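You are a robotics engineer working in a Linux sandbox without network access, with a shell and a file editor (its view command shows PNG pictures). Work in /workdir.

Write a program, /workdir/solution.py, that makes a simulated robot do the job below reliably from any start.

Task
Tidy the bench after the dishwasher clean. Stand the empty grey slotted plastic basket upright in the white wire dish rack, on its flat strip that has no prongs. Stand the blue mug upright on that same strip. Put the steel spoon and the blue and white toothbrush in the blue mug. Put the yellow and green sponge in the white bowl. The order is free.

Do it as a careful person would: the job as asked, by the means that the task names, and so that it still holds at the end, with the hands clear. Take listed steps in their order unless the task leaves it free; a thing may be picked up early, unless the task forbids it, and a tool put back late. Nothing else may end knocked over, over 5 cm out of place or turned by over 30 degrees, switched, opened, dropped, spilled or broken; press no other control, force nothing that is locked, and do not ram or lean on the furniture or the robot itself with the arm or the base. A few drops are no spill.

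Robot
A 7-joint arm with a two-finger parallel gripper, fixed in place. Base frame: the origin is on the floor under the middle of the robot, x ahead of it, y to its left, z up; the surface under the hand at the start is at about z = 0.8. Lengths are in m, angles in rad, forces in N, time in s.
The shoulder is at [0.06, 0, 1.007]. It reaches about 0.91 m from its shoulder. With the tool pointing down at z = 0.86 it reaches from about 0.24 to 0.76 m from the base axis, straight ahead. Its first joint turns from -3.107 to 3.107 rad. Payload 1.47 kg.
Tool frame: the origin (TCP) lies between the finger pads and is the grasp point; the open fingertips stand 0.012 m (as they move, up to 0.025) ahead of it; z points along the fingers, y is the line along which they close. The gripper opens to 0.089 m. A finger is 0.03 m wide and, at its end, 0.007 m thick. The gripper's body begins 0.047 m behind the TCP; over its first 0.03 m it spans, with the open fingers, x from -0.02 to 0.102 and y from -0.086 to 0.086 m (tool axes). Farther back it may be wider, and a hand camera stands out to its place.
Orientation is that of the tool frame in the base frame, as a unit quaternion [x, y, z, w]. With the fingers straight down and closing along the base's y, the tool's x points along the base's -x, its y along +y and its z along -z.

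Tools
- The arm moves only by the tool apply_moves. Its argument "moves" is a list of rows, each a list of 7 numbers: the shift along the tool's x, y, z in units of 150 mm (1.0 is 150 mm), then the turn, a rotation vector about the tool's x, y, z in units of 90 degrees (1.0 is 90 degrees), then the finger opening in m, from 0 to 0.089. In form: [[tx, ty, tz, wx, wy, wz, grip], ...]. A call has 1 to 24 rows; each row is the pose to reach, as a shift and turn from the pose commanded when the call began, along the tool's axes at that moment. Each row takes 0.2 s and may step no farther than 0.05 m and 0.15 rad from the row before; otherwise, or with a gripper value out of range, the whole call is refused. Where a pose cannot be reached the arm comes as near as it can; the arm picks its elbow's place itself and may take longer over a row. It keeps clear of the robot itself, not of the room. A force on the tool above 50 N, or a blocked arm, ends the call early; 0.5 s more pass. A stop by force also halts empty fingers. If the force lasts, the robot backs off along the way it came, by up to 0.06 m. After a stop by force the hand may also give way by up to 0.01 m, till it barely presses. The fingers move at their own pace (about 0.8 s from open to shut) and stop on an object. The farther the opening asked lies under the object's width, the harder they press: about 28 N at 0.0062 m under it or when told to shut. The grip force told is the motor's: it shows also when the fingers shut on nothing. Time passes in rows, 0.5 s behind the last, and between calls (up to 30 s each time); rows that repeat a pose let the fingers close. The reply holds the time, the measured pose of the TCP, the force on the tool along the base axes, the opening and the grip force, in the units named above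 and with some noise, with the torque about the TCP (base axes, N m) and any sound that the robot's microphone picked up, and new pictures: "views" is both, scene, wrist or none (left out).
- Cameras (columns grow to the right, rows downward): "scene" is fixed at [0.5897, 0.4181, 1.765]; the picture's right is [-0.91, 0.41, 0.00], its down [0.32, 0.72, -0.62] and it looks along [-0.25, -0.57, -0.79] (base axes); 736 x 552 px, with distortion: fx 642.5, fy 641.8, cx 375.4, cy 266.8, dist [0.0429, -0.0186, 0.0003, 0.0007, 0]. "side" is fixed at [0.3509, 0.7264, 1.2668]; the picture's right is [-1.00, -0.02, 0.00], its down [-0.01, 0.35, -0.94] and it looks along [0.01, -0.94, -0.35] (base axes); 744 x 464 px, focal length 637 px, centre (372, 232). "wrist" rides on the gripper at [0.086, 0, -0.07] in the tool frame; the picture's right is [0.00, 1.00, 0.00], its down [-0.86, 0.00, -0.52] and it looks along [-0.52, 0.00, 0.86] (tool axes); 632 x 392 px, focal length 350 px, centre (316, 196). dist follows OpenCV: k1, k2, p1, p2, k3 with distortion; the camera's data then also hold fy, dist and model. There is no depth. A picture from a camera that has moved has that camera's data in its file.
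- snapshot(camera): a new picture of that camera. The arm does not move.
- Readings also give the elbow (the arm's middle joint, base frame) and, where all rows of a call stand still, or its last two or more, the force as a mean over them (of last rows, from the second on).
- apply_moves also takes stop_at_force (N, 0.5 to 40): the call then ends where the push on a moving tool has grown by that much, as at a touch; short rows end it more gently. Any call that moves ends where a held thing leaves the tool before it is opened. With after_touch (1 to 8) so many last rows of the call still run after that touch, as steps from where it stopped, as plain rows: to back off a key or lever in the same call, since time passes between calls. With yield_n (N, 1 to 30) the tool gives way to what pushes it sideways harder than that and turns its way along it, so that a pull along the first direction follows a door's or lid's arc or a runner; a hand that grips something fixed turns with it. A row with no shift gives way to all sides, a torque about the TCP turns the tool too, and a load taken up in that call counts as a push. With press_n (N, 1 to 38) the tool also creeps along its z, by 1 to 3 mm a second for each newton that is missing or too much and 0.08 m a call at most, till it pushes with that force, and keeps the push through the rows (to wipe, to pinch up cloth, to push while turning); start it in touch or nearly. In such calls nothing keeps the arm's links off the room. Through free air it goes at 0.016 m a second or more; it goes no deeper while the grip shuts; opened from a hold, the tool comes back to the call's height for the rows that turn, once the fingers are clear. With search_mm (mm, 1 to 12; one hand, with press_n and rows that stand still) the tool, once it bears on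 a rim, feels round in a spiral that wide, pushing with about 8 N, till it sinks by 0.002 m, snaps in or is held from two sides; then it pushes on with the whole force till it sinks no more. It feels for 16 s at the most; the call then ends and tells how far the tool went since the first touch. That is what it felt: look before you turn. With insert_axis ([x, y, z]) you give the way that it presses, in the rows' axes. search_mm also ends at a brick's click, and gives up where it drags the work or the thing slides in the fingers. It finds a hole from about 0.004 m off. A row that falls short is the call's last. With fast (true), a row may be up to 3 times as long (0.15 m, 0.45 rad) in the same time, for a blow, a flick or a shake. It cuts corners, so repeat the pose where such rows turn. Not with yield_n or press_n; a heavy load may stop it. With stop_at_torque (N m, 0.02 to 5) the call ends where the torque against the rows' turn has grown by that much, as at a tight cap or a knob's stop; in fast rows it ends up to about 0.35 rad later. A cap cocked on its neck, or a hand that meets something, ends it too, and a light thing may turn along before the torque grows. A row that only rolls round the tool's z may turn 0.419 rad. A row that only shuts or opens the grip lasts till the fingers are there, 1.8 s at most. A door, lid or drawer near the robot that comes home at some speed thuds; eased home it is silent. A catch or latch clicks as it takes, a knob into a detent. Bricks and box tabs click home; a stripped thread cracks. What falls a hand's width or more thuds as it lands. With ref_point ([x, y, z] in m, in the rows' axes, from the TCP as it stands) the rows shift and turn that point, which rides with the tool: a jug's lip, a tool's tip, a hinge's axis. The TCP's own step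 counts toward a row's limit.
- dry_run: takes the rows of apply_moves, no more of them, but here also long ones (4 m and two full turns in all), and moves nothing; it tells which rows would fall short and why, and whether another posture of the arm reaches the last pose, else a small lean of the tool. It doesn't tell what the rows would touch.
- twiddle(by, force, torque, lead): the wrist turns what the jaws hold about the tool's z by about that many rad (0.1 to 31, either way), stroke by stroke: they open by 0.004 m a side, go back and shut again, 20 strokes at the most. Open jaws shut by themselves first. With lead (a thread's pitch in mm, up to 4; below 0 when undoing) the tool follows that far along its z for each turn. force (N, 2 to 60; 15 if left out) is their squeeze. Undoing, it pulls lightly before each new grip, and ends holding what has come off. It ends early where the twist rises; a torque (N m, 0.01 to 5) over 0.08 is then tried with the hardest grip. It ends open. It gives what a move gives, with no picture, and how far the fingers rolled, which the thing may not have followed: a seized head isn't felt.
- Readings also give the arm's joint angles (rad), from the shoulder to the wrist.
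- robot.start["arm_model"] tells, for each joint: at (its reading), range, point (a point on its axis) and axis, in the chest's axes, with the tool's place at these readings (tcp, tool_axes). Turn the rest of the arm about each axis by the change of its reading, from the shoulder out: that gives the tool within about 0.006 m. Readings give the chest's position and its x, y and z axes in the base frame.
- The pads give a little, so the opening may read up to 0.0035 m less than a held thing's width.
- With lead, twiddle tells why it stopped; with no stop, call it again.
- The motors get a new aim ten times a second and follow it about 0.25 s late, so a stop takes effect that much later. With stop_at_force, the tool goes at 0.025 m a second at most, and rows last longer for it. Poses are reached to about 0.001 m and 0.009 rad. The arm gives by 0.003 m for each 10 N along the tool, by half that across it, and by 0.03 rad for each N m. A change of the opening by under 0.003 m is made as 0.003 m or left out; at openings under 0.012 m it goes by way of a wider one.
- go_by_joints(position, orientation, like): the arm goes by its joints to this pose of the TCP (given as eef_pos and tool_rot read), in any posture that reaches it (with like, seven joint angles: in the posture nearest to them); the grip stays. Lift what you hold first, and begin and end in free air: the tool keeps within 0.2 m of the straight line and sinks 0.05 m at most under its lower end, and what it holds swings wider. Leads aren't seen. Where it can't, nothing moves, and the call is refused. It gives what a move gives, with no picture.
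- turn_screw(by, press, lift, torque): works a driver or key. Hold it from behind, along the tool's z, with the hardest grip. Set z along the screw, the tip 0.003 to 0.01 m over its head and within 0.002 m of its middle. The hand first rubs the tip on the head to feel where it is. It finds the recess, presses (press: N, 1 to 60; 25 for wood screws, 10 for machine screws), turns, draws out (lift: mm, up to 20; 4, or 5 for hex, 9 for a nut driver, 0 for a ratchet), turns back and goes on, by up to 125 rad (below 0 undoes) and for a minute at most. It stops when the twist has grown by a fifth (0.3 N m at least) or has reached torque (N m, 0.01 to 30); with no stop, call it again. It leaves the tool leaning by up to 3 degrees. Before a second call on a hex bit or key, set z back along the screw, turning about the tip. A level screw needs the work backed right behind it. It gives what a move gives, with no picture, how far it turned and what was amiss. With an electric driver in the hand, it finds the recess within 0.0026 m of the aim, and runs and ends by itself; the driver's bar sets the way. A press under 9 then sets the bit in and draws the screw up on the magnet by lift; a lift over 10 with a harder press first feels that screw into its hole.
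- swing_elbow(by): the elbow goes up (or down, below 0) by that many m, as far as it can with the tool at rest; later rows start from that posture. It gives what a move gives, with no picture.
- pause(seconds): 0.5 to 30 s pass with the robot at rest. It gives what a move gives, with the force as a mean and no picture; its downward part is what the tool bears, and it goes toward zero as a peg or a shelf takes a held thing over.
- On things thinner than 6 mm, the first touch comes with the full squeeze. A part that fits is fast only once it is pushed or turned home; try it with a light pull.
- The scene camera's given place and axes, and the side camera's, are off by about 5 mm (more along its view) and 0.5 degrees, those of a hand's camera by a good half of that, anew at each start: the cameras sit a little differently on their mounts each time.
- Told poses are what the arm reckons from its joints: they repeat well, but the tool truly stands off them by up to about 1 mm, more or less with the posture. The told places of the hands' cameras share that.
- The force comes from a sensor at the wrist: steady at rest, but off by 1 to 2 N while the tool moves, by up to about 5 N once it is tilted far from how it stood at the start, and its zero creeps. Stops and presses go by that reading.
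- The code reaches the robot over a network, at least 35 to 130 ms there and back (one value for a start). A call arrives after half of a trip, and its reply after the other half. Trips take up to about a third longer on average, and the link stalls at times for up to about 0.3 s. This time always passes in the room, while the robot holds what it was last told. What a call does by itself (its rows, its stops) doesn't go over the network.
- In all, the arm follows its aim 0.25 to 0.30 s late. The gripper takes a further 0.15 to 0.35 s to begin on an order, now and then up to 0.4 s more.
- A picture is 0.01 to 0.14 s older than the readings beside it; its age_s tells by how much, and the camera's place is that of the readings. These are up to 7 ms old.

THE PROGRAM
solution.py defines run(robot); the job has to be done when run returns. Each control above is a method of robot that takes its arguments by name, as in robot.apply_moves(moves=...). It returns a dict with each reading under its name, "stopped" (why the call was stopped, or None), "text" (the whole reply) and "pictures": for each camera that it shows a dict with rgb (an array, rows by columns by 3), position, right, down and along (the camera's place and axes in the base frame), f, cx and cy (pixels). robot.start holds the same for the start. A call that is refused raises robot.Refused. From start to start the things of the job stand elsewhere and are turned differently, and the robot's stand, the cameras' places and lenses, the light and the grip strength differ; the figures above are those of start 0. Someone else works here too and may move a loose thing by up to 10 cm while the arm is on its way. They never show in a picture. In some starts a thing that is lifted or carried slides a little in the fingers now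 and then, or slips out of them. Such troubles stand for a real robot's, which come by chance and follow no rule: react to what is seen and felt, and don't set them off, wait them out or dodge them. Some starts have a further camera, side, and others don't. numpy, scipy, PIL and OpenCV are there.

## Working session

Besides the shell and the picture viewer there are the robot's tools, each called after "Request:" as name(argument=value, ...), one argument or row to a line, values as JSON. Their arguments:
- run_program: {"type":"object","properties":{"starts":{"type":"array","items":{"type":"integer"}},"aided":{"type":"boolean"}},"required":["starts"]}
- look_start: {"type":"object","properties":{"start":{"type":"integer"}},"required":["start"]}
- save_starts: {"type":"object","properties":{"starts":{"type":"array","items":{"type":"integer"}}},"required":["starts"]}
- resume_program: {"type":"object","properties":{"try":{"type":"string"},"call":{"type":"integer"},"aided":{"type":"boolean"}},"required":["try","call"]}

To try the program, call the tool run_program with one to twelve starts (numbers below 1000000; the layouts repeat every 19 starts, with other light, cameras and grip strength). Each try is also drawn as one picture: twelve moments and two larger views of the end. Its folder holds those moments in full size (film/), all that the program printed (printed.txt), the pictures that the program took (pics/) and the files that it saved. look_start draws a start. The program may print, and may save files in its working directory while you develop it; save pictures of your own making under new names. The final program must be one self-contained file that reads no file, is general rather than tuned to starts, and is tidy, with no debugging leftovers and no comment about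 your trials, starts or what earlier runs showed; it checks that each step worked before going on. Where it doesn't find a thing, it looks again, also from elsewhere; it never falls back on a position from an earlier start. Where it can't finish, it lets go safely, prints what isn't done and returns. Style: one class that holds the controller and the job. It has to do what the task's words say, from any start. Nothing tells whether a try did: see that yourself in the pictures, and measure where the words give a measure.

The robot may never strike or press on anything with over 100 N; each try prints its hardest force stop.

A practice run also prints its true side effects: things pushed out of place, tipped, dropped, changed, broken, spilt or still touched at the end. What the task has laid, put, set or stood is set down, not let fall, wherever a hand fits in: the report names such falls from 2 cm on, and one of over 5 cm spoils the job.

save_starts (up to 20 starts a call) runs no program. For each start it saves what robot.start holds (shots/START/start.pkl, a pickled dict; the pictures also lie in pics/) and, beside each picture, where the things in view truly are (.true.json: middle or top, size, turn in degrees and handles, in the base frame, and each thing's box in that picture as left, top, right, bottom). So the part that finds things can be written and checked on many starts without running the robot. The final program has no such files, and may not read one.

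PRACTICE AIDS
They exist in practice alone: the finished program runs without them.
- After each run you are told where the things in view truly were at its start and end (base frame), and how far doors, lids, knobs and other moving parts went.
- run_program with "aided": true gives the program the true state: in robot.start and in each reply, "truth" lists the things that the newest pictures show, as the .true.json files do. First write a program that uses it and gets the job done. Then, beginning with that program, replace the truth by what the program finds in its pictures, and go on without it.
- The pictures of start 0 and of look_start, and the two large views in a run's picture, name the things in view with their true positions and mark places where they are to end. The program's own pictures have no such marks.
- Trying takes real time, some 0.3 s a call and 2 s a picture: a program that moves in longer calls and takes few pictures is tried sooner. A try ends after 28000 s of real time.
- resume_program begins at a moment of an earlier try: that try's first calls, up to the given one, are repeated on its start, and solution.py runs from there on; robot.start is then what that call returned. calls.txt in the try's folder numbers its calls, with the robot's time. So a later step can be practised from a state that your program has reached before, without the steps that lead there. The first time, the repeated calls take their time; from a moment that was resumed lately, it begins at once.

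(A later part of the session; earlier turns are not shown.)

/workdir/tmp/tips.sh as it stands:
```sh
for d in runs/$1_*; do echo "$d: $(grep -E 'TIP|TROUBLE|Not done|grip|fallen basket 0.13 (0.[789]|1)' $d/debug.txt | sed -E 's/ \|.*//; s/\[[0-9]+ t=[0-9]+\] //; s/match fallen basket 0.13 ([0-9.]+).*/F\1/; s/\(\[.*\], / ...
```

View /workdir/runs/040_start2/film.png

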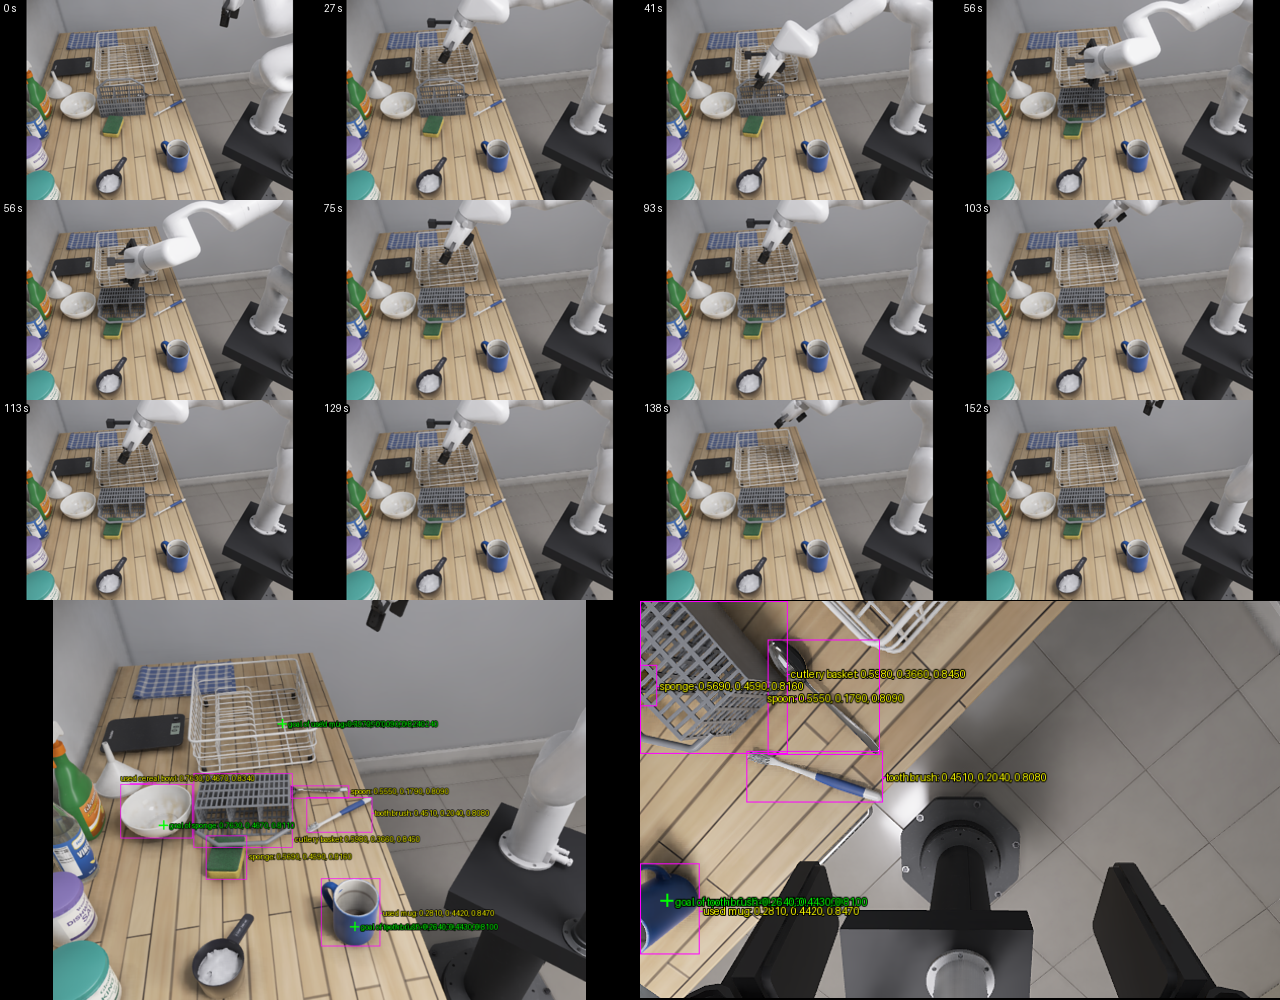

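```bash
cd /workdir && sh build.sh && sed '/^    done = False/,$d' src/y_drop.py >> solution.py && tail -5 solution.py && python3 -c "import solution" && cat src/z_aided.py
```

```text
            self.robot.snapshot(camera='scene')
            t = [t for t in self.robot.log[-1][2]['truth'] if NAMES.get(t['name']) == 'basket']
            self.note('TIPPED', t and (t[0]['centre'], t[0].get('tilt')))
            raise RuntimeError('the basket slipped from the fingers')
        super().move(*goals, step=step)

import pickle
NAMES = {'cutlery basket': 'basket', 'drainer': 'rack', 'used mug': 'mug', 'spoon': 'spoon', 'toothbrush': 'toothbrush', 'sponge': 'sponge', 'used cereal bowl': 'bowl'}
def true_spots(things):
    out = {}
    for t in things:
        n = NAMES.get(t['name'])
        if not n: continue
        if n == 'sponge':
            c = np.array(t['corners']); e = max((c[1] - c[0])[:2], (c[2] - c[1])[:2], key=np.linalg.norm)
            out[n] = np.r_[t['centre'][:2], t['centre'][2] - .016, np.arctan2(e[1], e[0]) % np.pi]; continue
        y = np.radians(t['yaw'])
        if n == 'rack': out[n] = np.r_[(np.array(t['top']) + STRIP * heading(y + np.pi / 2))[:2], .8, y]; continue
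        p = np.r_[t['centre'][:2], max(t['foot_top_z'][0], .8)]
        if n == 'mug': p -= .019 * heading(y)
        if n == 'basket': y += np.pi / 2
        if n == 'toothbrush': y += np.pi; p[2] = .8
        out[n] = np.r_[p, y]
    return out
class Aided(BenchTidier):
    """Logs only; the truth is never used to act."""
    def note(self, *a):
        print(f'[{len(self.robot.log)} t={self.state["time"]:.0f}]', *a)
    def recover(self):
        self.note('TROUBLE', sys.exc_info()[1], '|', self.state.get('stopped'), self.here().round(3)); self.robot.snapshot(camera='scene')
        super().recover()
    def locate(self, name, view, centre, span):
        found = [super().locate(name, view, centre, span)]
        last = self.robot.log[-1][2] if self.robot.log else self.robot.start
        t = true_spots(last.get('truth') or []).get(name)
        e = '' if t is None else f'err {apart(t, found[0][1])*1000:.0f}mm {np.degrees(turn_between(name, t, found[0][1])):.0f}deg'
        self.note('match', name, span, f'{found[0][0]:.2f}', found[0][1].round(3), e, f'z={self.here()[2]:.2f}')
        return found[0]
    def grip(self, *a):
        try: super().grip(*a)
        finally: self.note('grip', a[0], self.state['gripper_width'], self.state['grip_force'])
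    def feel(self, goal, **k):
        t = super().feel(goal, **k)
        self.note('feel', self.holding, t, (self.here() - goal)[:3].round(4), self.state['wrist_force'], self.state['gripper_width'])
        return t
    def seat(self, name):
        r = super().seat(name)
        last = next(x[2] for x in self.robot.log[::-1] if x[2].get('truth'))
        t = [t for t in last['truth'] if NAMES.get(t['name']) == name]
        self.note('seat', name, f'{r[0]*1000:.0f}mm {np.degrees(r[1]):.0f}deg', 'true', t and ((np.array(t[0]['centre']) - self.here()[:3]) @ axes(self.here()), t[0]['tilt']), self.state['gripper_width'])
        return r
    def release(self, o):
        if self.holding: self.note('release', self.holding, self.here().round(3))
        super().release(o)
class Logged:
    def __init__(self, robot):
        self.robot, self.start, self.Refused, self.log = robot, robot.start, robot.Refused, []
    def __getattr__(self, name):
        def call(**k):
            r = getattr(self.robot, name)(**k)
            self.log.append((name, k, {a: b for a, b in r.items() if a != 'text'}))
            return r
        return call
import sys
def run(robot):
    sys.stdout = open('debug.txt', 'w', buffering=1)
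    np.set_printoptions(precision=3, suppress=True)
    robot = Logged(robot)
    try: Aided(robot).tidy()
    finally: pickle.dump((robot.start, robot.log), open('log.pkl', 'wb'))
```

Request:
run_program(
  starts=[2,5,11],
  aided=true,
)

```text
start 2: the program ran to its end; ended at 556 s after 291 calls; force stops 0; side effects: none; picture: runs/041_start2/film.png
truly, at the start (base frame, m): cutlery basket middle [0.623, 0.337, 0.891], turned -50.0 degrees; drainer top [0.797, -0.009, 0.824], turned -45.0 degrees; used mug middle [0.281, 0.442, 0.847], turned -5.0 degrees; spoon middle [0.555, 0.179, 0.809], turned 41.0 degrees; toothbrush middle [0.451, 0.204, 0.808], turned 71.0 degrees; sponge middle [0.578, 0.451, 0.816]; used cereal bowl middle [0.763, 0.467, 0.834], turned -45.0 degrees
truly, at the end (base frame, m): cutlery basket middle [0.825, -0.039, 0.915], turned -135.0 degrees; used mug middle [0.714, 0.081, 0.871], turned -23.0 degrees; spoon middle [0.723, 0.081, 0.907], turned 153.0 degrees; toothbrush middle [0.704, 0.083, 0.92], turned -42.0 degrees; sponge middle [0.764, 0.467, 0.841]; used cereal bowl middle [0.763, 0.467, 0.834], turned -45.0 degrees
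truly, parts that move: spray bottle trigger turns from 0 (shut) to 20 (open) degrees: -0 at the start, -0 to -0 on the way, -0 at the end; left bench drawer slides from 0 (shut) to 420 (open) mm: 0 at the start, 0 to 0 on the way, 0 at the end; right bench drawer slides from 0 (shut) to 420 (open) mm: 0 at the start, 0 to 0 on the way, 0 at the end; kitchen scale tare button slides from 0 (shut) to 2 (open) mm: -0 at the start, -0 to -0 on the way, -0 at the end

start 5: the program ran to its end; ended at 518 s after 276 calls; force stops 0; side effects: cutlery basket tipped; picture: runs/041_start5/film.png
truly, at the start (base frame, m): cutlery basket middle [0.529, -0.252, 0.891], turned -95.0 degrees; drainer top [0.407, -0.62, 0.824], turned -90.0 degrees; used mug middle [0.385, 0.092, 0.847], turned -156.0 degrees; spoon middle [0.369, -0.316, 0.809], turned -4.0 degrees; toothbrush middle [0.324, -0.225, 0.808], turned 19.0 degrees; sponge middle [0.533, -0.118, 0.816]; used cereal bowl middle [0.72, -0.26, 0.834], turned -90.0 degrees
truly, at the end (base frame, m): cutlery basket middle [0.732, -0.168, 0.861], turned -100.0 degrees; used mug middle [0.406, -0.499, 0.871], turned -91.0 degrees; spoon middle [0.397, -0.506, 0.907], turned 71.0 degrees; toothbrush middle [0.426, -0.496, 0.916], turned -74.0 degrees; sponge middle [0.716, -0.267, 0.842]; used cereal bowl middle [0.722, -0.271, 0.834], turned -113.0 degrees; measuring cup middle [0.574, 0.107, 0.828], turned -125.0 degrees
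truly, parts that move: kitchen scale tare button slides from 0 (shut) to 2 (open) mm: -0 at the start, -0 to -0 on the way, -0 at the end; spray bottle trigger turns from 0 (shut) to 20 (open) degrees: -0 at the start, -0 to -0 on the way, -0 at the end; left bench drawer slides from 0 (shut) to 420 (open) mm: 0 at the start, 0 to 0 on the way, 0 at the end; right bench drawer slides from 0 (shut) to 420 (open) mm: 0 at the start, 0 to 0 on the way, 0 at the end

start 11: the program ran to its end; ended at 491 s after 264 calls; force stops 0; side effects: none; picture: runs/041_start11/film.png
truly, at the start (base frame, m): cutlery basket middle [0.623, 0.267, 0.891], turned -50.0 degrees; drainer top [0.797, -0.08, 0.824], turned -45.0 degrees; used mug middle [0.404, 0.147, 0.847], turned -135.0 degrees; spoon middle [0.555, 0.109, 0.809], turned 41.0 degrees; toothbrush middle [0.404, 0.371, 0.808], turned 133.0 degrees; sponge middle [0.603, 0.465, 0.816]; used cereal bowl middle [0.764, 0.396, 0.834], turned -45.0 degrees; measuring cup middle [0.401, 0.552, 0.828], turned -80.0 degrees
truly, at the end (base frame, m): cutlery basket middle [0.825, -0.107, 0.915], turned -135.0 degrees; used mug middle [0.713, 0.013, 0.871], turned -29.0 degrees; spoon middle [0.724, 0.016, 0.908], turned 170.0 degrees; toothbrush middle [0.704, 0.017, 0.918], turned -49.0 degrees; sponge middle [0.758, 0.394, 0.842]; used cereal bowl middle [0.764, 0.396, 0.834], turned -45.0 degrees
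truly, parts that move: spray bottle trigger turns from 0 (shut) to 20 (open) degrees: -0 at the start, -0 to -0 on the way, -0 at the end; left bench drawer slides from 0 (shut) to 420 (open) mm: 0 at the start, 0 to 0 on the way, 0 at the end; kitchen scale tare button slides from 0 (shut) to 2 (open) mm: -0 at the start, -0 to -0 on the way, -0 at the end; right bench drawer slides from 0 (shut) to 420 (open) mm: 0 at the start, 0 to 0 on the way, 0 at the end
```

```bash
cd /workdir && sh tmp/tips.sh 041 && cat runs/041_start5/printed.txt && grep -nE 'basket|TROUBLE|TIP|Not done' runs/041_start5/debug.txt | cut -c1-200
```

```text
runs/041_start11: grip basket 0.0097 27.6;TIP away;TIPPED tilt 90);TROUBLE the basket slipped from the fingers;F0.88;F0.77;grip basket 0.0097 27.5;grip basket 0.0097 27.9;grip mug 0.008 28.4;grip sponge 0.0448 7.8;grip spoon 0.0108 27.8;grip spoon 0.0108 27.6;grip toothbrush 0.0101 27.9;
runs/041_start2: grip basket 0.0096 23.0;TIP away;TIPPED tilt 90);TROUBLE the basket slipped from the fingers;F0.76;TROUBLE the basket has fallen where the hand cannot stand it up;F0.78;TROUBLE the basket has fallen where the hand cannot stand it up;F0.78;TROUBLE the basket has fallen where the hand cannot stand it up;F0.78;TROUBLE the basket has fallen where the hand cannot stand it up;F0.78;grip mug 0.008 23.0;T
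runs/041_start5: grip basket 0.0096 27.8;TIP away;TIPPED tilt 90);TROUBLE the basket slipped from the fingers;grip mug 0.0076 28.1;grip sponge 0.0439 8.3;grip spoon 0.0112 27.9;grip toothbrush 0.0152 28.3;grip toothbrush 0.0096 28.4;Not done: the basket on the rack's strip (the basket is nowhere to be seen).;
3:[0 t=0] match basket 0.7 0.68 [ 0.524 -0.231  0.8    3.063] err 21mm 0deg z=1.19
8:[7 t=29] match fallen basket 0.13 0.45 [ 0.522 -0.262  0.8    3.053]  z=1.10
9:[10 t=31] match basket 0.13 0.84 [ 0.532 -0.256  0.8    3.084] err 4mm 2deg z=1.10
10:[13 t=34] match basket 0.13 0.99 [ 0.53  -0.256  0.8    3.058] err 4mm 0deg z=1.09
12:[15 t=39] match basket 0.13 0.78 [ 0.53  -0.251  0.8    3.058] err 1mm 0deg z=1.01
14:[17 t=44] grip basket 0.0096 27.8
15:[17 t=44] TIP away
16:[23 t=56] TIPPED ([0.527, -0.197, 0.845], 90)
17:[23 t=56] TROUBLE the basket slipped from the fingers | None [ 0.503 -0.172  1.088  0.339  0.358 -0.927]
19:[33 t=74] match fallen basket 0.13 0.58 [ 0.53  -0.241  0.8   -0.034]  z=1.10
20:[36 t=77] match basket 0.13 0.56 [ 0.537 -0.243  0.8   -0.035] err 47mm -1deg z=1.10
21:[37 t=77] match basket 0.7 0.57 [0.176 0.078 0.8   1.581] err 446mm -88deg z=1.10
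22:[38 t=77] match basket 0.7 0.58 [ 0.766 -0.651  0.8    1.611] err 513mm -87deg z=1.10
23:[41 t=81] match basket 0.3 0.64 [ 0.532 -0.228  0.8   -0.03 ] err 31mm -1deg z=1.16
24:[44 t=84] match basket 0.13 0.53 [ 0.537 -0.235  0.8   -0.013] err 39mm 0deg z=1.10
25:[48 t=90] match basket 0.3 0.51 [0.664 0.281 0.8   0.   ] err 498mm 1deg z=1.16
26:[52 t=97] match basket 0.3 0.44 [ 0.429 -0.427  0.8    0.013] err 249mm 2deg z=1.16
27:[57 t=108] match basket 0.3 0.43 [0.615 0.329 0.8   0.039] err 534mm 3deg z=1.16
28:[61 t=115] match basket 0.3 0.43 [0.382 0.124 0.8   1.665] err 353mm -84deg z=1.16
29:[65 t=120] match basket 0.3 0.53 [0.129 0.159 0.8   2.994] err 534mm -7deg z=1.16
30:[69 t=128] match basket 0.3 0.46 [ 0.193 -0.347  0.8    1.575] err 366mm -89deg z=1.16
31:[73 t=135] match basket 0.3 0.51 [0.209 0.146 0.8   1.544] err 468mm 89deg z=1.16
97:[216 t=426] match fallen basket 0.13 0.27 [ 0.66  -0.15   0.8    0.925]  z=1.10
98:[219 t=428] match basket 0.13 0.45 [ 0.666 -0.124  0.8    2.998] err 79mm 2deg z=1.10
99:[220 t=428] match basket 0.7 0.57 [0.172 0.078 0.8   1.611] err 611mm -78deg z=1.10
100:[221 t=428] match basket 0.7 0.58 [ 0.766 -0.651  0.8    1.603] err 484mm -78deg z=1.10
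101:[224 t=432] match basket 0.3 0.59 [ 0.732 -0.127  0.8    2.881] err 41mm -5deg z=1.16
102:[228 t=438] match basket 0.3 0.53 [0.664 0.281 0.8   0.004] err 454mm 10deg z=1.16
103:[232 t=445] match basket 0.3 0.47 [ 0.159 -0.549  0.8    3.11 ] err 687mm 8deg z=1.16
104:[237 t=455] match basket 0.3 0.44 [0.615 0.33  0.8   0.039] err 511mm 12deg z=1.16
105:[241 t=462] match basket 0.3 0.41 [ 0.161 -0.319  0.8    0.467] err 590mm 37deg z=1.16
106:[245 t=467] match basket 0.3 0.47 [0.16  0.122 0.8   0.   ] err 641mm 10deg z=1.16
107:[249 t=473] match basket 0.3 0.47 [ 0.194 -0.358  0.8    1.531] err 571mm -82deg z=1.16
108:[253 t=480] match basket 0.3 0.51 [0.206 0.085 0.8   1.575] err 584mm -80deg z=1.16
115:Not done: the basket on the rack's strip (the basket is nowhere to be seen).
```

View /workdir/runs/041_start5/film.png

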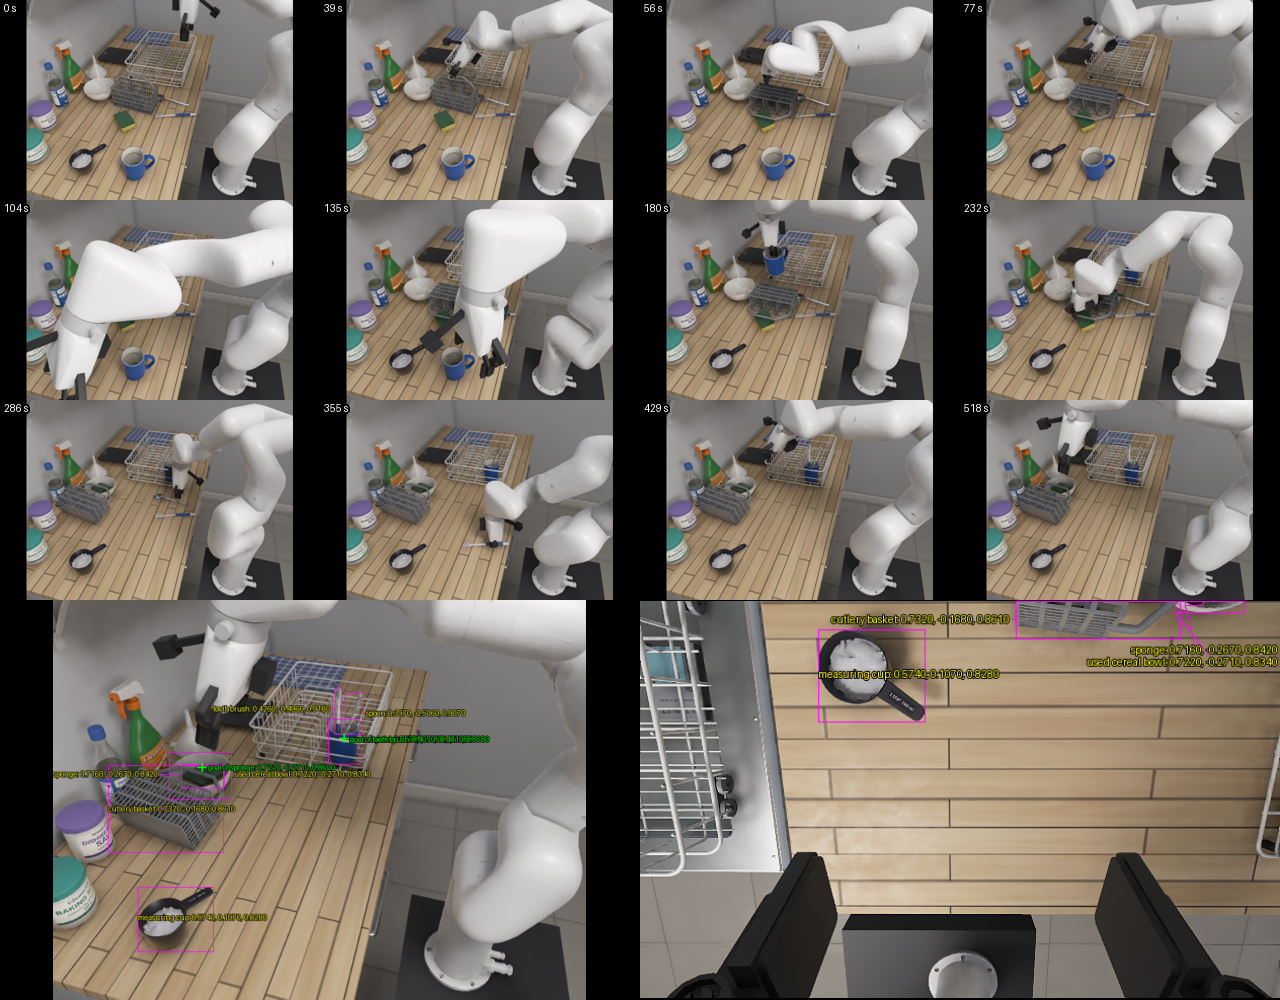

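```bash
cd /workdir && sh final.sh && python3 -c "import solution" && grep -n "SURE" -A3 src/b_vision.py src/a_geometry.py | head -20 && cat tmp/data.py && ls runs | sed 's/_start.*//' | sort | uniq -c | tail -14 && nproc
```

```text
src/b_vision.py:176:SURE = {"rack": 0.65, "basket": 0.66, "mug": 0.62, "spoon": 0.66, "toothbrush": 0.72,
src/b_vision.py-177-        "bowl": 0.52, "sponge": 0.6, "fallen basket": 0.7}      # the score at which a match is believed
src/b_vision.py-178-SYMMETRY = {"basket": 2, "sponge": 2, "bowl": 360}      # how often a thing looks the same in a turn
src/b_vision.py-179-
import sys,glob,json,pickle,os
sys.path.insert(0,'/workdir'); sys.path.insert(0,'/workdir/tmp')
import numpy as np, cv2
ns={}
exec(open('/workdir/src/a_geometry.py').read(),ns)
src=open('/workdir/src/z_aided.py').read()
exec(src[:src.index('class Aided')],ns)
true_spots=ns['true_spots']
def start(s):
    d=pickle.load(open(f'/workdir/shots/{s}/start.pkl','rb'))
    T=true_spots([t for f in glob.glob(f'/workdir/shots/{s}/pics/*.true.json') for t in json.load(open(f))['things']])
    return d,T
def runpics(path):
    st,log=pickle.load(open(path+'/log.pkl','rb')); out=[]; last=st
    for i,(n,k,r) in enumerate(log):
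        if 'gripper_width' in r: last=r
        for c,p in r.get('pictures',{}).items():
            out.append(dict(i=i+1,cam=c,pic=p,T=true_spots(r.get('truth',[])),state=last))
    return st,out
exec(open('/workdir/src/b_vision.py').read(),ns)
from scipy.spatial.transform import Rotation
def view(pic,state,cam='wrist',rack=None):
    hid=()
    if cam=='wrist': hid=ns['finger_outlines'](ns['pose_from'](state['eef_pos'],Rotation.from_quat(state['tool_rot'])),state['gripper_width'])
    if rack is not None: hid=list(hid)+[ns['placed'](ns['OUTLINES']['rack'],rack)]
    return ns['masked'](ns['classify'](pic),*hid)
SYM={'basket':2,'sponge':2,'bowl':1000}
def err(n,s,t):
    k=SYM.get(n,1); return np.linalg.norm(s[:2]-t[:2])*1000, abs(np.degrees(ns['wrap']((s[3]-t[3])*k)/k))
def draw(v,n,spot,im=None):
    if im is None: im=v['rgb'][:,:,::-1].copy()
    k,w,P=ns['TEMPLATES'][n]
    for (x,y),ww in zip(ns['project'](v,ns['placed'](P,spot)),w): cv2.circle(im,(int(round(x)),int(round(y))),1,(0,255,0) if ww>0 else (0,0,255),-1)
    return im
      1 024
      1 025
      1 026
      1 027
      1 028
      1 029
     12 030
     12 031
     12 036
     12 037
      6 038
      4 039
      4 040
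      3 041
2
```

```bash
cd /workdir && cat src/a_geometry.py src/b_vision.py
```

```text
"""Tidies the bench: basket and mug onto the rack's flat strip, the sponge into the bowl, and the
spoon and the toothbrush into the mug.

Things are found by matching outlines of known size to the colours in the cameras' pictures.
Each step is planned from a fresh look, checked by another look, and repeated if need be.

A pose is [x, y, z, yaw, pitch, roll]: with all angles zero the fingers point down and the camera
side of the hand points along x; pitch swings the fingers toward the camera side.
A spot is [x, y, z, yaw]: where a thing's foot stands and how the thing is turned.
A route is a list of poses, and a plan is a route with its cost, as (cost, route).
"""

import contextlib
import itertools

import cv2
import numpy as np
from scipy.spatial.distance import cdist
from scipy.spatial.transform import Rotation

BENCH = 0.8                     # height of the bench top
WORKSPACE = np.array([0.45, 0.0, BENCH])
SHOULDER = np.array([0.06, 0.0, 1.007])
REACH = 0.9                     # no thing of the job stands farther from the shoulder
WIDE = 0.089                    # full opening of the fingers
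TIP = 0.025                     # nearly shut fingertips stand this far ahead of the TCP
PINCH = 0.019                   # a utensil taken off the bench lies this far ahead of the TCP
CLEAR = 1.08                    # an empty hand at this height passes over all things of the job
MAX_TWIST = np.radians(176)     # the hand's yaw against the direction of the arm
UPRIGHT = np.radians(80)        # the hand's pitch while it carries a utensil
ATTEMPTS = 5                    # tries for each step before the next one is taken up

# The sizes of the things; heights count from a thing's foot.
RACK_FLOOR = 0.024
RACK_RIM = 0.122
STRIP = 0.083                   # the flat strip's middle line, from the middle of the rack
WIRE_PITCH = 0.03
CROSS_WIRES = np.r_[np.linspace(-0.174, 0.094, 10), 0.144, 0.174]
HOOPS = np.linspace(-0.168, 0.102, 10)
HOOP_HEIGHT = 0.097
BASKET_RIM = 0.106
BASKET_HANDLE = 0.175
BASKET_WIDTH = 0.09
MUG_RADIUS = 0.039
MUG_HEIGHT = 0.095
MUG_FLOOR = 0.007
BOWL_RADIUS = 0.075
BOWL_HEIGHT = 0.068
BOWL_FLOOR = 0.025              # where the sponge comes to rest
SPONGE_HEIGHT = 0.032
HALF_UTENSIL = 0.095
UTENSILS = {"spoon": 0.135, "toothbrush": 0.128}    # how far from its lower end each is held


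# ---- Geometry

def wrap(angle):
    return (angle + np.pi) % (2 * np.pi) - np.pi


def heading(yaw):
    return np.array([np.cos(yaw), np.sin(yaw), 0.0])


def apart(a, b):
    """The level distance between two points, spots or poses."""
    return np.linalg.norm(a[:2] - b[:2])


def azimuth(point):
    return np.arctan2(point[1] - SHOULDER[1], point[0] - SHOULDER[0])


def radius(point):
    return apart(point, SHOULDER)


def axes(pose):
    """The tool's axes at a pose, as the columns of a matrix."""
    return Rotation.from_euler("ZYX", [pose[3], -pose[4], pose[5] + np.pi]).as_matrix()


def pose_from(position, rotation):
    yaw, pitch, roll = rotation.as_euler("ZYX")
    return np.array([*position, yaw, -pitch, wrap(roll - np.pi)])


def alike(a, b):
    """Whether two poses are much the same."""
    return np.linalg.norm(a[:3] - b[:3]) < 0.025 and np.abs(axes(a) - axes(b)).max() < 0.15


def shifted(pose, by):
    return pose + np.r_[by, 0, 0, 0]


def raised(pose, by):
    return shifted(pose, [0, 0, by])


def backed(pose, by):
    """The pose drawn back along the fingers."""
    return shifted(pose, -by * axes(pose)[:, 2])


def at_height(pose, z):
    return np.r_[pose[:2], z, pose[3:]]


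def swung(pose, axis, angle):
    """The pose turned about a base-frame axis through its TCP."""
    return pose_from(pose[:3], Rotation.from_rotvec(angle * axis) * Rotation.from_matrix(axes(pose)))


def carried(points, pose):
    """Points of the tool's frame, in the base frame."""
    return np.asarray(points) @ axes(pose).T + pose[:3]


def placed(points, spot):
    """Points of a thing's own frame, in the base frame."""
    c, s = np.cos(spot[3]), np.sin(spot[3])
    return np.asarray(points) @ np.array([[c, s, 0], [-s, c, 0], [0, 0, 1]]) + spot[:3]


def relative(point, spot):
    """A base-frame point in a thing's own frame."""
    return placed(point[:3] - spot[:3], [0, 0, 0, -spot[3]])


def lower_end(length, swing=0.0):
    """The tool-frame place of a utensil's end, so far from the pinch and swung about it."""
    return np.array([-length * np.cos(swing), 0, PINCH + length * np.sin(swing)])


def holding_at(point, end, yaw, pitch):
    """The pose that brings a tool-frame place to a point."""
    pose = np.r_[point, yaw, pitch, 0]
    return shifted(pose, -axes(pose) @ end)


def reseated(pose, length, slide, swing):
    """The pose changed so as to make up for a utensil's slide and swing in the fingers."""
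    point = carried(lower_end(length), pose)
    return holding_at(point, lower_end(length + slide, swing), pose[3], pose[4] - swing)


def twist_of(pose):
    """The hand's yaw against the direction of the arm."""
    return wrap(pose[3] - azimuth(pose))


def to_polar(pose):
    return np.array([azimuth(pose), radius(pose), pose[2], twist_of(pose), pose[4], pose[5]])


def from_polar(polar):
    x, y, _ = SHOULDER + polar[1] * heading(polar[0])
    return np.array([x, y, polar[2], polar[3] + polar[0], polar[4], polar[5]])


def between(start, goal, step, turn):
    """Poses from start to goal that swing round the shoulder and never wind the wrist up."""
    a, b = to_polar(start), to_polar(goal)
    swing, outward, upward, twist, pitch, roll = b - a
    length = np.linalg.norm([swing * max(a[1], b[1]), outward, upward])
    angle = np.hypot(abs(swing + twist) + abs(roll), pitch)
    count = int(max(length / step, angle / turn)) + 1
    return [from_polar(a + (b - a) * k / count) for k in range(1, count + 1)]


def along_route(route, step, turn):
    """The poses of a route after its first, no farther apart than the step and the turn."""
    return [pose for start, goal in zip(route, route[1:]) for pose in between(start, goal, step, turn)]


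def wrist_of(pose):
    return carried([0, 0, -0.247], pose)


def stretch(pose):
    """How far the wrist is from the shoulder at a pose; the straight arm spans 0.649 m."""
    fingers = axes(pose)[:, 2]
    wrist = wrist_of(pose) - SHOULDER
    along = wrist @ fingers
    return np.hypot(along, np.linalg.norm(wrist - along * fingers) - 0.076)


def eased(pose):
    """The pose made easy to reach: moved out if too near the robot, leaned out if too far.

    The lean also keeps the wrist from rising over the back of the bench, where shelves hang.
    """
    polar = to_polar(pose)
    polar[1] = max(polar[1], np.interp(pose[2], [0.83, 0.87, 0.95, 1.1], [0.22, 0.26, 0.29, 0.33]))
    sideways = heading(polar[0] - np.pi / 2)
    for lean in np.radians(np.arange(0, 46, 2.5)):
        result = swung(from_polar(polar), sideways, lean)
        wrist = wrist_of(result)
        if stretch(result) < 0.622 and (radius(wrist) < 0.56 or wrist[2] < 1.26):
            break
    return result


def line(*corners, step=0.008):
    """Points along the straight pieces that join the corners."""
    corners = np.array(corners, float)
    return np.vstack([np.linspace(a, b, int(np.linalg.norm(b - a) / step) + 2)
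                      for a, b in zip(corners, corners[1:])])


def rectangle(x, y, z, step=0.008):
    return line((x, y, z), (-x, y, z), (-x, -y, z), (x, -y, z), (x, y, z), step=step)


def ring(r, z, count=36):
    angles = np.arange(count) * 2 * np.pi / count
    return np.column_stack([r * np.cos(angles), r * np.sin(angles), np.full(count, z)])


def beside(points, by):
    """The points shifted to either side."""
    return np.vstack([points + np.array(by), points - np.array(by)])


def toppled(points):
    """Points of the upright basket, with the basket laid on its side and its handle toward y."""
    return np.asarray(points)[..., [0, 2, 1]] + [0, -BASKET_RIM / 2, BASKET_WIDTH / 2]


# The outlines that the hand has to keep clear of, each in its thing's own frame.
OUTLINES = {
    "rack": np.vstack([rectangle(0.207, 0.157, z) for z in (0.02, 0.07, RACK_RIM)]
                      + [line((x, 0, HOOP_HEIGHT), (x, 0.095, HOOP_HEIGHT)) for x in HOOPS]),
    "basket": np.vstack([rectangle(0.098, 0.045, z) for z in (0.01, 0.04, 0.08, BASKET_RIM)]
                        + [line((-0.103, 0, 0.12), (-0.103, 0, 0.135), (-0.05, 0, 0.18),
                                (0.05, 0, 0.18), (0.103, 0, 0.135), (0.103, 0, 0.12))]),
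    "mug": np.vstack([ring(MUG_RADIUS, z) for z in (0.01, 0.035, 0.065, MUG_HEIGHT)]
                     + [line((0.045, 0, 0.085), (0.075, 0, 0.075), (0.075, 0, 0.03))]),
    "bowl": np.vstack([ring(BOWL_RADIUS, BOWL_HEIGHT, 60), ring(0.06, 0.035)]),
    "sponge": np.vstack([rectangle(0.045, 0.03, z) for z in (0.01, SPONGE_HEIGHT)]),
    "spoon": line((-HALF_UTENSIL, 0, 0.008), (HALF_UTENSIL, 0, 0.008)),
    "toothbrush": line((-HALF_UTENSIL, 0, 0.008), (HALF_UTENSIL, 0, 0.008)),
    "leaning utensil": line((0.075, -0.03, 0.165), (0.035, 0, MUG_HEIGHT), (0.075, 0.03, 0.165)),
}
OUTLINES["fallen basket"] = toppled(OUTLINES["basket"])


def fingertip(opening):
    """How far the fingertips stand ahead of the TCP."""
    return TIP - 1.6 * opening ** 2


def clearance(pose, opening, points):
    """The gap between the hand and the nearest of the points; below 0 if one lies inside it."""
    half = opening / 2
    boxes = np.array([
        [[-0.015, half, -0.02], [0.015, half + 0.011, fingertip(opening)]],     # finger
        [[-0.016, half, -0.047], [0.016, half + 0.035, -0.015]],                # knuckle
        [[-0.02, -0.1, -0.08], [0.025, half + 0.042, -0.047]],                  # palm
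        [[-0.063, -0.1, -0.16], [0.045, 0.06, -0.08]],                          # body
        [[-0.05, -0.1, -0.3], [0.05, 0.05, -0.16]],                             # wrist
        [[0.045, -0.1, -0.11], [0.105, 0.022, -0.058]],                         # camera
    ])
    local = (points - pose[:3]) @ axes(pose)
    local[:, 1] = np.abs(local[:, 1])
    outside = np.maximum(boxes[:, :1] - local, local - boxes[:, 1:])
    gaps = np.linalg.norm(np.maximum(outside, 0), axis=2) + np.minimum(outside.max(axis=2), 0)
    return gaps.min()


def crowding(pose, opening, points, margin=0.025):
    """A cost that grows as the hand comes nearer to the points than the margin."""
    return 4 * (max(margin - clearance(pose, opening, points), 0) / margin) ** 2


# ---- Finding things: a picture becomes a view, which holds maps of colour classes. Each thing is
# ---- a template of points in space that should (weight over 0) or should not show a class.

COOL, PALE, GREY, DARK, BLUE, FOAM, LIGHT, SEEN = range(8)
DOUBT = 0.3                     # what every class counts at a point that the view does not show
GRID_STEP = 0.01
GRID = WORKSPACE + GRID_STEP * np.dstack([*np.mgrid[-80:81, -80:81], np.zeros((161, 161))])


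def ramp(values, low, high):
    return np.clip((values - low) / (high - low), 0, 1)


def project(picture, points):
    """The pixel positions of base-frame points; those behind the camera land far outside."""
    camera = np.array([picture["right"], picture["down"], picture["along"]])
    local = (points - picture["position"]) @ camera.T
    flat = np.clip(local[..., :2] / np.maximum(local[..., 2:], 1e-4), -1.3, 1.3)
    if "dist" in picture:
        square = (flat ** 2).sum(axis=-1, keepdims=True)
        flat = flat * (1 + picture["dist"][0] * square + picture["dist"][1] * square ** 2)
    focal = [picture["f"], picture.get("fy", picture["f"])]
    return (flat * focal + [picture["cx"] - 0.5, picture["cy"] - 0.5]).astype(np.float32)


def classify(picture):
    """The picture with its class maps, judged against the colour of the bench's wood."""
    rgb = cv2.GaussianBlur(picture["rgb"].astype(np.float32), (0, 0), 0.7)
    logs = np.log(rgb / max(np.percentile(rgb, 90), 1) + 0.02)
    red, green, blue = logs.transpose(2, 0, 1)
    warmth, greenness, light = red - blue, green - (red + blue) / 2, logs.mean(axis=2)
    # Whatever a camera's exposure and colour cast, the wood is the warmest of the large bright areas.
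    wood = (warmth < 0.7) & (abs(greenness - 0.03) < 0.1) & (light > -1)
    wood &= warmth > max(np.percentile(warmth * wood, 97) - 0.18, 0.08)
    for values, usual in ((warmth, 0.32), (greenness, 0.03), (light, -0.3)):
        values -= np.median(values[wood]) if wood.mean() > 0.03 else usual
    cool = ramp(-warmth, 0.08, 0.25)
    bluish = ramp(-warmth, 0.45, 0.75)
    foam = ramp(greenness, 0.07, 0.18) * ramp(warmth, -1.0, -0.8) * ramp(green - red, -0.45, -0.3)
    plain = cool * (1 - bluish) * (1 - foam)
    pale = plain * ramp(light, -0.9, 0.1)
    grey = plain * ramp(light, -1.7, -1.3) * ramp(-light, -0.2, 0.1)
    foam *= ramp(-greenness, -0.56, -0.45)      # green plastic is more vivid than a scourer
    maps = np.dstack([cool, pale, grey, ramp(-light, 0.4, 0.8),
                      bluish * ramp(-greenness, -0.25, -0.15), foam, light, np.ones_like(cool)])
    return dict(picture, maps=maps.astype(np.float32))


def masked(view, *hidden):
    """The view without what lies behind the outline of each set of points."""
    maps = view["maps"].copy()
    for points in hidden:
        seen = np.ones(maps.shape[:2], np.uint8)
        cv2.fillConvexPoly(seen, cv2.convexHull(project(view, points).astype(np.int32)), 0)
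        maps[seen == 0] = 0
    return dict(view, maps=maps)


def finger_outlines(pose, opening):
    """The corners of each finger, for masking it out of the hand camera's picture."""
    half, tip = opening / 2, fingertip(opening) + 0.002
    profile = [(half - 0.002, tip), (half + 0.011, tip), (half - 0.002, -0.045), (half + 0.026, -0.045)]
    return [carried([(x, side * y, z) for x in (-0.017, 0.017) for y, z in profile], pose)
            for side in (1, -1)]


def sample(view, points, blur=0.0):
    """The class maps at a 2-D array of points."""
    maps = view["maps"]
    if blur:
        distance = np.linalg.norm(np.median(points, axis=(0, 1)) - view["position"])
        maps = cv2.GaussianBlur(maps, (0, 0), blur * view["f"] / distance)
    shown = cv2.remap(maps, project(view, points), None, cv2.INTER_LINEAR)
    return shown + DOUBT * (1 - shown[..., SEEN:])


def bare_bench(view):
    """For each point of the grid, how surely the view shows the bench's wood there."""
    other = sample(view, GRID)[..., [COOL, DARK, FOAM]].sum(axis=-1)
    return 1 - cv2.dilate(np.minimum(other, 1), np.ones((3, 3)))


def template(*parts):
    """Joins parts (class, weight, points) into arrays; a part's points share its weight."""
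    kinds = [np.full(len(points), kind) for kind, _, points in parts]
    weights = [np.full(len(points), weight / len(points)) for _, weight, points in parts]
    return np.concatenate(kinds), np.concatenate(weights), np.vstack([part[2] for part in parts])


def ridge(kind, weight, points, across):
    """The parts for a thin line of a class that has none of that class to either side."""
    return (kind, weight, points), (kind, -weight, beside(points, across))


def rack_template():
    def wires(ends):
        return np.vstack([line(a, b, step=0.025) for a, b in ends])

    frames = [(0.205, 0.156, 0.121), (0.203, 0.153, 0.075), (0.2, 0.15, 0.022)]
    lengthwise = [(side * y, z) for _, y, z in frames for side in (1, -1)]
    lengthwise += [(y, 0.019) for y in (0.099, -0.003, -0.087)]
    floor = wires(((x, -0.14, 0.023), (x, 0.14, 0.023)) for x in CROSS_WIRES)
    hoops = wires(((x, 0.02, HOOP_HEIGHT), (x, 0.075, HOOP_HEIGHT)) for x in HOOPS)
    rails = wires(((-0.18, y, z), (0.18, y, z)) for y, z in lengthwise)
    ends = wires(((side * x, -0.13, z), (side * x, 0.13, z)) for x, _, z in frames for side in (1, -1))
    return template(*ridge(PALE, 0.4, floor, (0.008, 0, 0)), *ridge(PALE, 0.25, hoops, (0.008, 0, 0)),
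                    *ridge(PALE, 0.6, rails, (0, 0.008, 0)), *ridge(PALE, 0.45, ends, (0.008, 0, 0)))


def basket_template():
    handle = line((-0.1, 0, 0.13), (-0.05, 0, BASKET_HANDLE), (0.05, 0, BASKET_HANDLE), (0.1, 0, 0.13))
    walls = np.vstack([line((x, y, BASKET_RIM), (x, 2.5 * y, BASKET_RIM), step=0.005)
                       for x in (-0.097, -0.033, 0.033, 0.097) for y in (-0.015, 0.015)])
    return template((GREY, 0.35, rectangle(0.07, 0.02, 0.0, 0.012)),
                    (COOL, 0.35, rectangle(0.095, 0.041, BASKET_RIM)),
                    (COOL, -0.35, rectangle(0.106, 0.052, BASKET_RIM)),
                    (COOL, -0.2, rectangle(0.115, 0.065, 0.0, 0.012)),
                    (GREY, 0.15, handle), *ridge(PALE, 0.35, handle, (0, 0.011, 0)),
                    *ridge(PALE, 0.35, walls, (0.007, 0, 0)))


def fallen_basket_template():
    def arch(inset):
        side = np.array([(0.099 - inset, 0, 0.12), (0.099 - inset, 0, 0.132 - inset / 2),
                         (0.05 - inset / 2, 0, BASKET_HANDLE - inset)])
        return toppled(line(*side, *side[::-1] * [-1, 1, 1], step=0.005))

    return template((GREY, 0.25, rectangle(0.07, 0.03, BASKET_WIDTH)),
                    (COOL, 0.4, rectangle(0.095, 0.05, BASKET_WIDTH)),
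                    (COOL, -0.4, rectangle(0.104, 0.06, BASKET_WIDTH)),
                    (GREY, 0.45, arch(0)), (COOL, -0.4, arch(0.011)), (COOL, -0.2, arch(-0.011)))


def mug_template():
    handle = line((0.048, 0, 0.076), (0.062, 0, 0.074), (0.071, 0, 0.06), (0.07, 0, 0.045), step=0.005)
    lip, outside = ring(0.0363, MUG_HEIGHT), ring(0.047, MUG_HEIGHT)
    inside = ring(0.018, MUG_HEIGHT, 18)
    return template((BLUE, 0.8, ring(0.0395, MUG_HEIGHT - 0.001)), (BLUE, -0.8, ring(0.031, MUG_HEIGHT)),
                    (COOL, 0.35, lip), (PALE, 0.3, lip), (DARK, -0.3, lip),
                    (COOL, -0.3, outside), (PALE, -0.15, outside),
                    (PALE, -0.25, inside), (DARK, 0.15, inside),
                    *ridge(BLUE, 0.2, handle, (0, 0.014, 0)))


def spoon_template():
    handle = line((-0.088, 0, 0.003), (0.025, 0, 0.012), step=0.005)
    scoop = ring(1, 0, 24) * [0.026, 0.014, 0] + [0.062, 0, 0.01]
    around = ring(1, 0, 24) * [0.038, 0.026, 0] + [0.062, 0, 0.01]
    return template(*ridge(COOL, 0.55, handle, (0, 0.011, 0)), (BLUE, -1, np.vstack([handle, scoop])),
                    (COOL, 0.45, scoop), (COOL, -0.4, around),
                    (COOL, -0.05, line((-0.107, 0, 0.003), (-0.099, 0, 0.003))))


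def toothbrush_template():
    band = line((0.004, 0, 0.008), (0.066, 0, 0.008), step=0.004)
    neck = line((-0.088, 0, 0.008), (-0.008, 0, 0.008), step=0.005)
    tail = line((0.076, 0, 0.008), (0.086, 0, 0.008), step=0.004)
    return template(*ridge(BLUE, 0.55, band, (0, 0.012, 0)), *ridge(PALE, 0.45, neck, (0, 0.01, 0)),
                    (BLUE, -0.4, neck), (BLUE, -0.1, tail), (PALE, 0.05, tail))


def bowl_template():
    return template((PALE, 0.7, ring(0.07, BOWL_HEIGHT)), (PALE, 0.3, ring(0.06, BOWL_HEIGHT)),
                    (PALE, -0.7, ring(0.081, BOWL_HEIGHT)), (PALE, -0.3, ring(0.095, BOWL_HEIGHT)))


def sponge_template():
    outlines = ((0.7, 0.04, 0.026), (0.3, 0.025, 0.012), (-0.6, 0.052, 0.037), (-0.5, 0.065, 0.05))
    return template(*((FOAM, weight, rectangle(x, y, 0.02)) for weight, x, y in outlines))


TEMPLATES = {"rack": rack_template(), "basket": basket_template(), "mug": mug_template(),
             "spoon": spoon_template(), "toothbrush": toothbrush_template(),
             "bowl": bowl_template(), "sponge": sponge_template(),
             "fallen basket": fallen_basket_template()}
SURE = {"rack": 0.65, "basket": 0.66, "mug": 0.62, "spoon": 0.66, "toothbrush": 0.72,
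        "bowl": 0.52, "sponge": 0.6, "fallen basket": 0.7}      # the score at which a match is believed
SYMMETRY = {"basket": 2, "sponge": 2, "bowl": 360}      # how often a thing looks the same in a turn


def match(name, view, spots):
    """How well the view shows the thing at each of the spots: near 1 is best, 0 is not at all."""
    kinds, weights, points = TEMPLATES[name]
    shown = sample(view, np.array([placed(points, spot) for spot in spots]))
    return shown[:, np.arange(len(kinds)), kinds] @ weights


def turn_between(name, a, b):
    """The smallest turn that makes a thing at spot a look as it does at spot b."""
    fold = SYMMETRY.get(name, 1)
    return wrap(fold * (b[3] - a[3])) / fold


def best_of(matches):
    return max(matches, key=lambda entry: entry[0])


def refine(name, view, spot):
    """The best match near a spot, as (score, spot). For the rack the height is fitted too."""
    reach = np.abs(TEMPLATES[name][2][:, :2]).max()
    rises = (0, -1.5, 1.5) if name == "rack" else (0,)
    moves = np.array(list(itertools.product((0, -1, 1), (0, -1, 1), rises, (0, -1 / reach, 1 / reach))))
    for size in (0.004, 0.004, 0.003, 0.002, 0.002, 0.001, 0.001, 0.0005):
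        spots = spot + size * moves
        score, spot = best_of(zip(match(name, view, spots), spots))
    return score, spot


def search(name, view, centre, span):
    """The few best matches within span of the centre and at its height, each as (score, spot)."""
    kinds, weights, points = TEMPLATES[name]
    cell = 0.004 if span < 0.5 else 0.005
    reach = np.linalg.norm(points[:, :2], axis=1).max()
    inner, rim = int(span / cell), int(reach / cell) + 1
    ticks = cell * np.arange(-inner - rim, inner + rim + 1)
    grid = centre + np.dstack([*np.meshgrid(ticks, ticks, indexing="ij"), np.zeros((len(ticks),) * 2)])
    levels = np.round(points[:, 2], 2)
    planes = {z: sample(view, grid + [0, 0, z], blur=cell / 2).transpose(2, 0, 1).copy()
              for z in set(levels)}
    size = 2 * inner + 1
    found = []
    for yaw in np.arange(0, 2 * np.pi / SYMMETRY.get(name, 1), 2 * cell / reach):
        offsets = np.round(placed(points, [0, 0, 0, yaw])[:, :2] / cell).astype(int) + rim
        scores = np.zeros((size, size), np.float32)
        for (i, j), z, kind, weight in zip(offsets, levels, kinds, weights):
            cv2.scaleAdd(planes[z][kind, i:i + size, j:j + size], weight, scores, scores)
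        for _ in range(2):
            _, score, _, (j, i) = cv2.minMaxLoc(scores)
            found.append((score, np.r_[grid[i + rim, j + rim], yaw]))
            cv2.circle(scores, (j, i), 5, -1, -1)
    distinct = []
    for _, spot in sorted(found, key=lambda entry: -entry[0]):
        if all(apart(spot, other) > span / 8 or abs(turn_between(name, spot, other)) > 0.4
               for other in distinct):
            distinct.append(spot)
    return [refine(name, view, spot) for spot in distinct[:6]]


def toothbrush_seat(view, pose):
    """How far the held toothbrush has slid and swung, from its blue band between the fingers."""
    middle = int(view["cx"])
    rows = np.arange(int(1.4 * view["cy"]), len(view["maps"]))
    blue = (view["maps"][rows, middle - 20:middle + 20, BLUE] > 0.5).sum(axis=1) >= 8
    band = UTENSILS["toothbrush"] - HALF_UTENSIL + np.array([0, 0.07])
    fits = []
    for slide, swing in itertools.product(np.arange(-0.01, 0.04, 0.002), np.arange(0.05, 0.8, 0.02)):
        ends = carried([lower_end(length + slide, swing) for length in band], pose)
        top, bottom = np.sort(project(view, ends)[:, 1])
        wrong = (blue != ((rows > top) & (rows < bottom))).sum()
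        fits.append((wrong + 100 * abs(slide) + 10 * swing, slide, swing))
    return min(fits)[1:]
```

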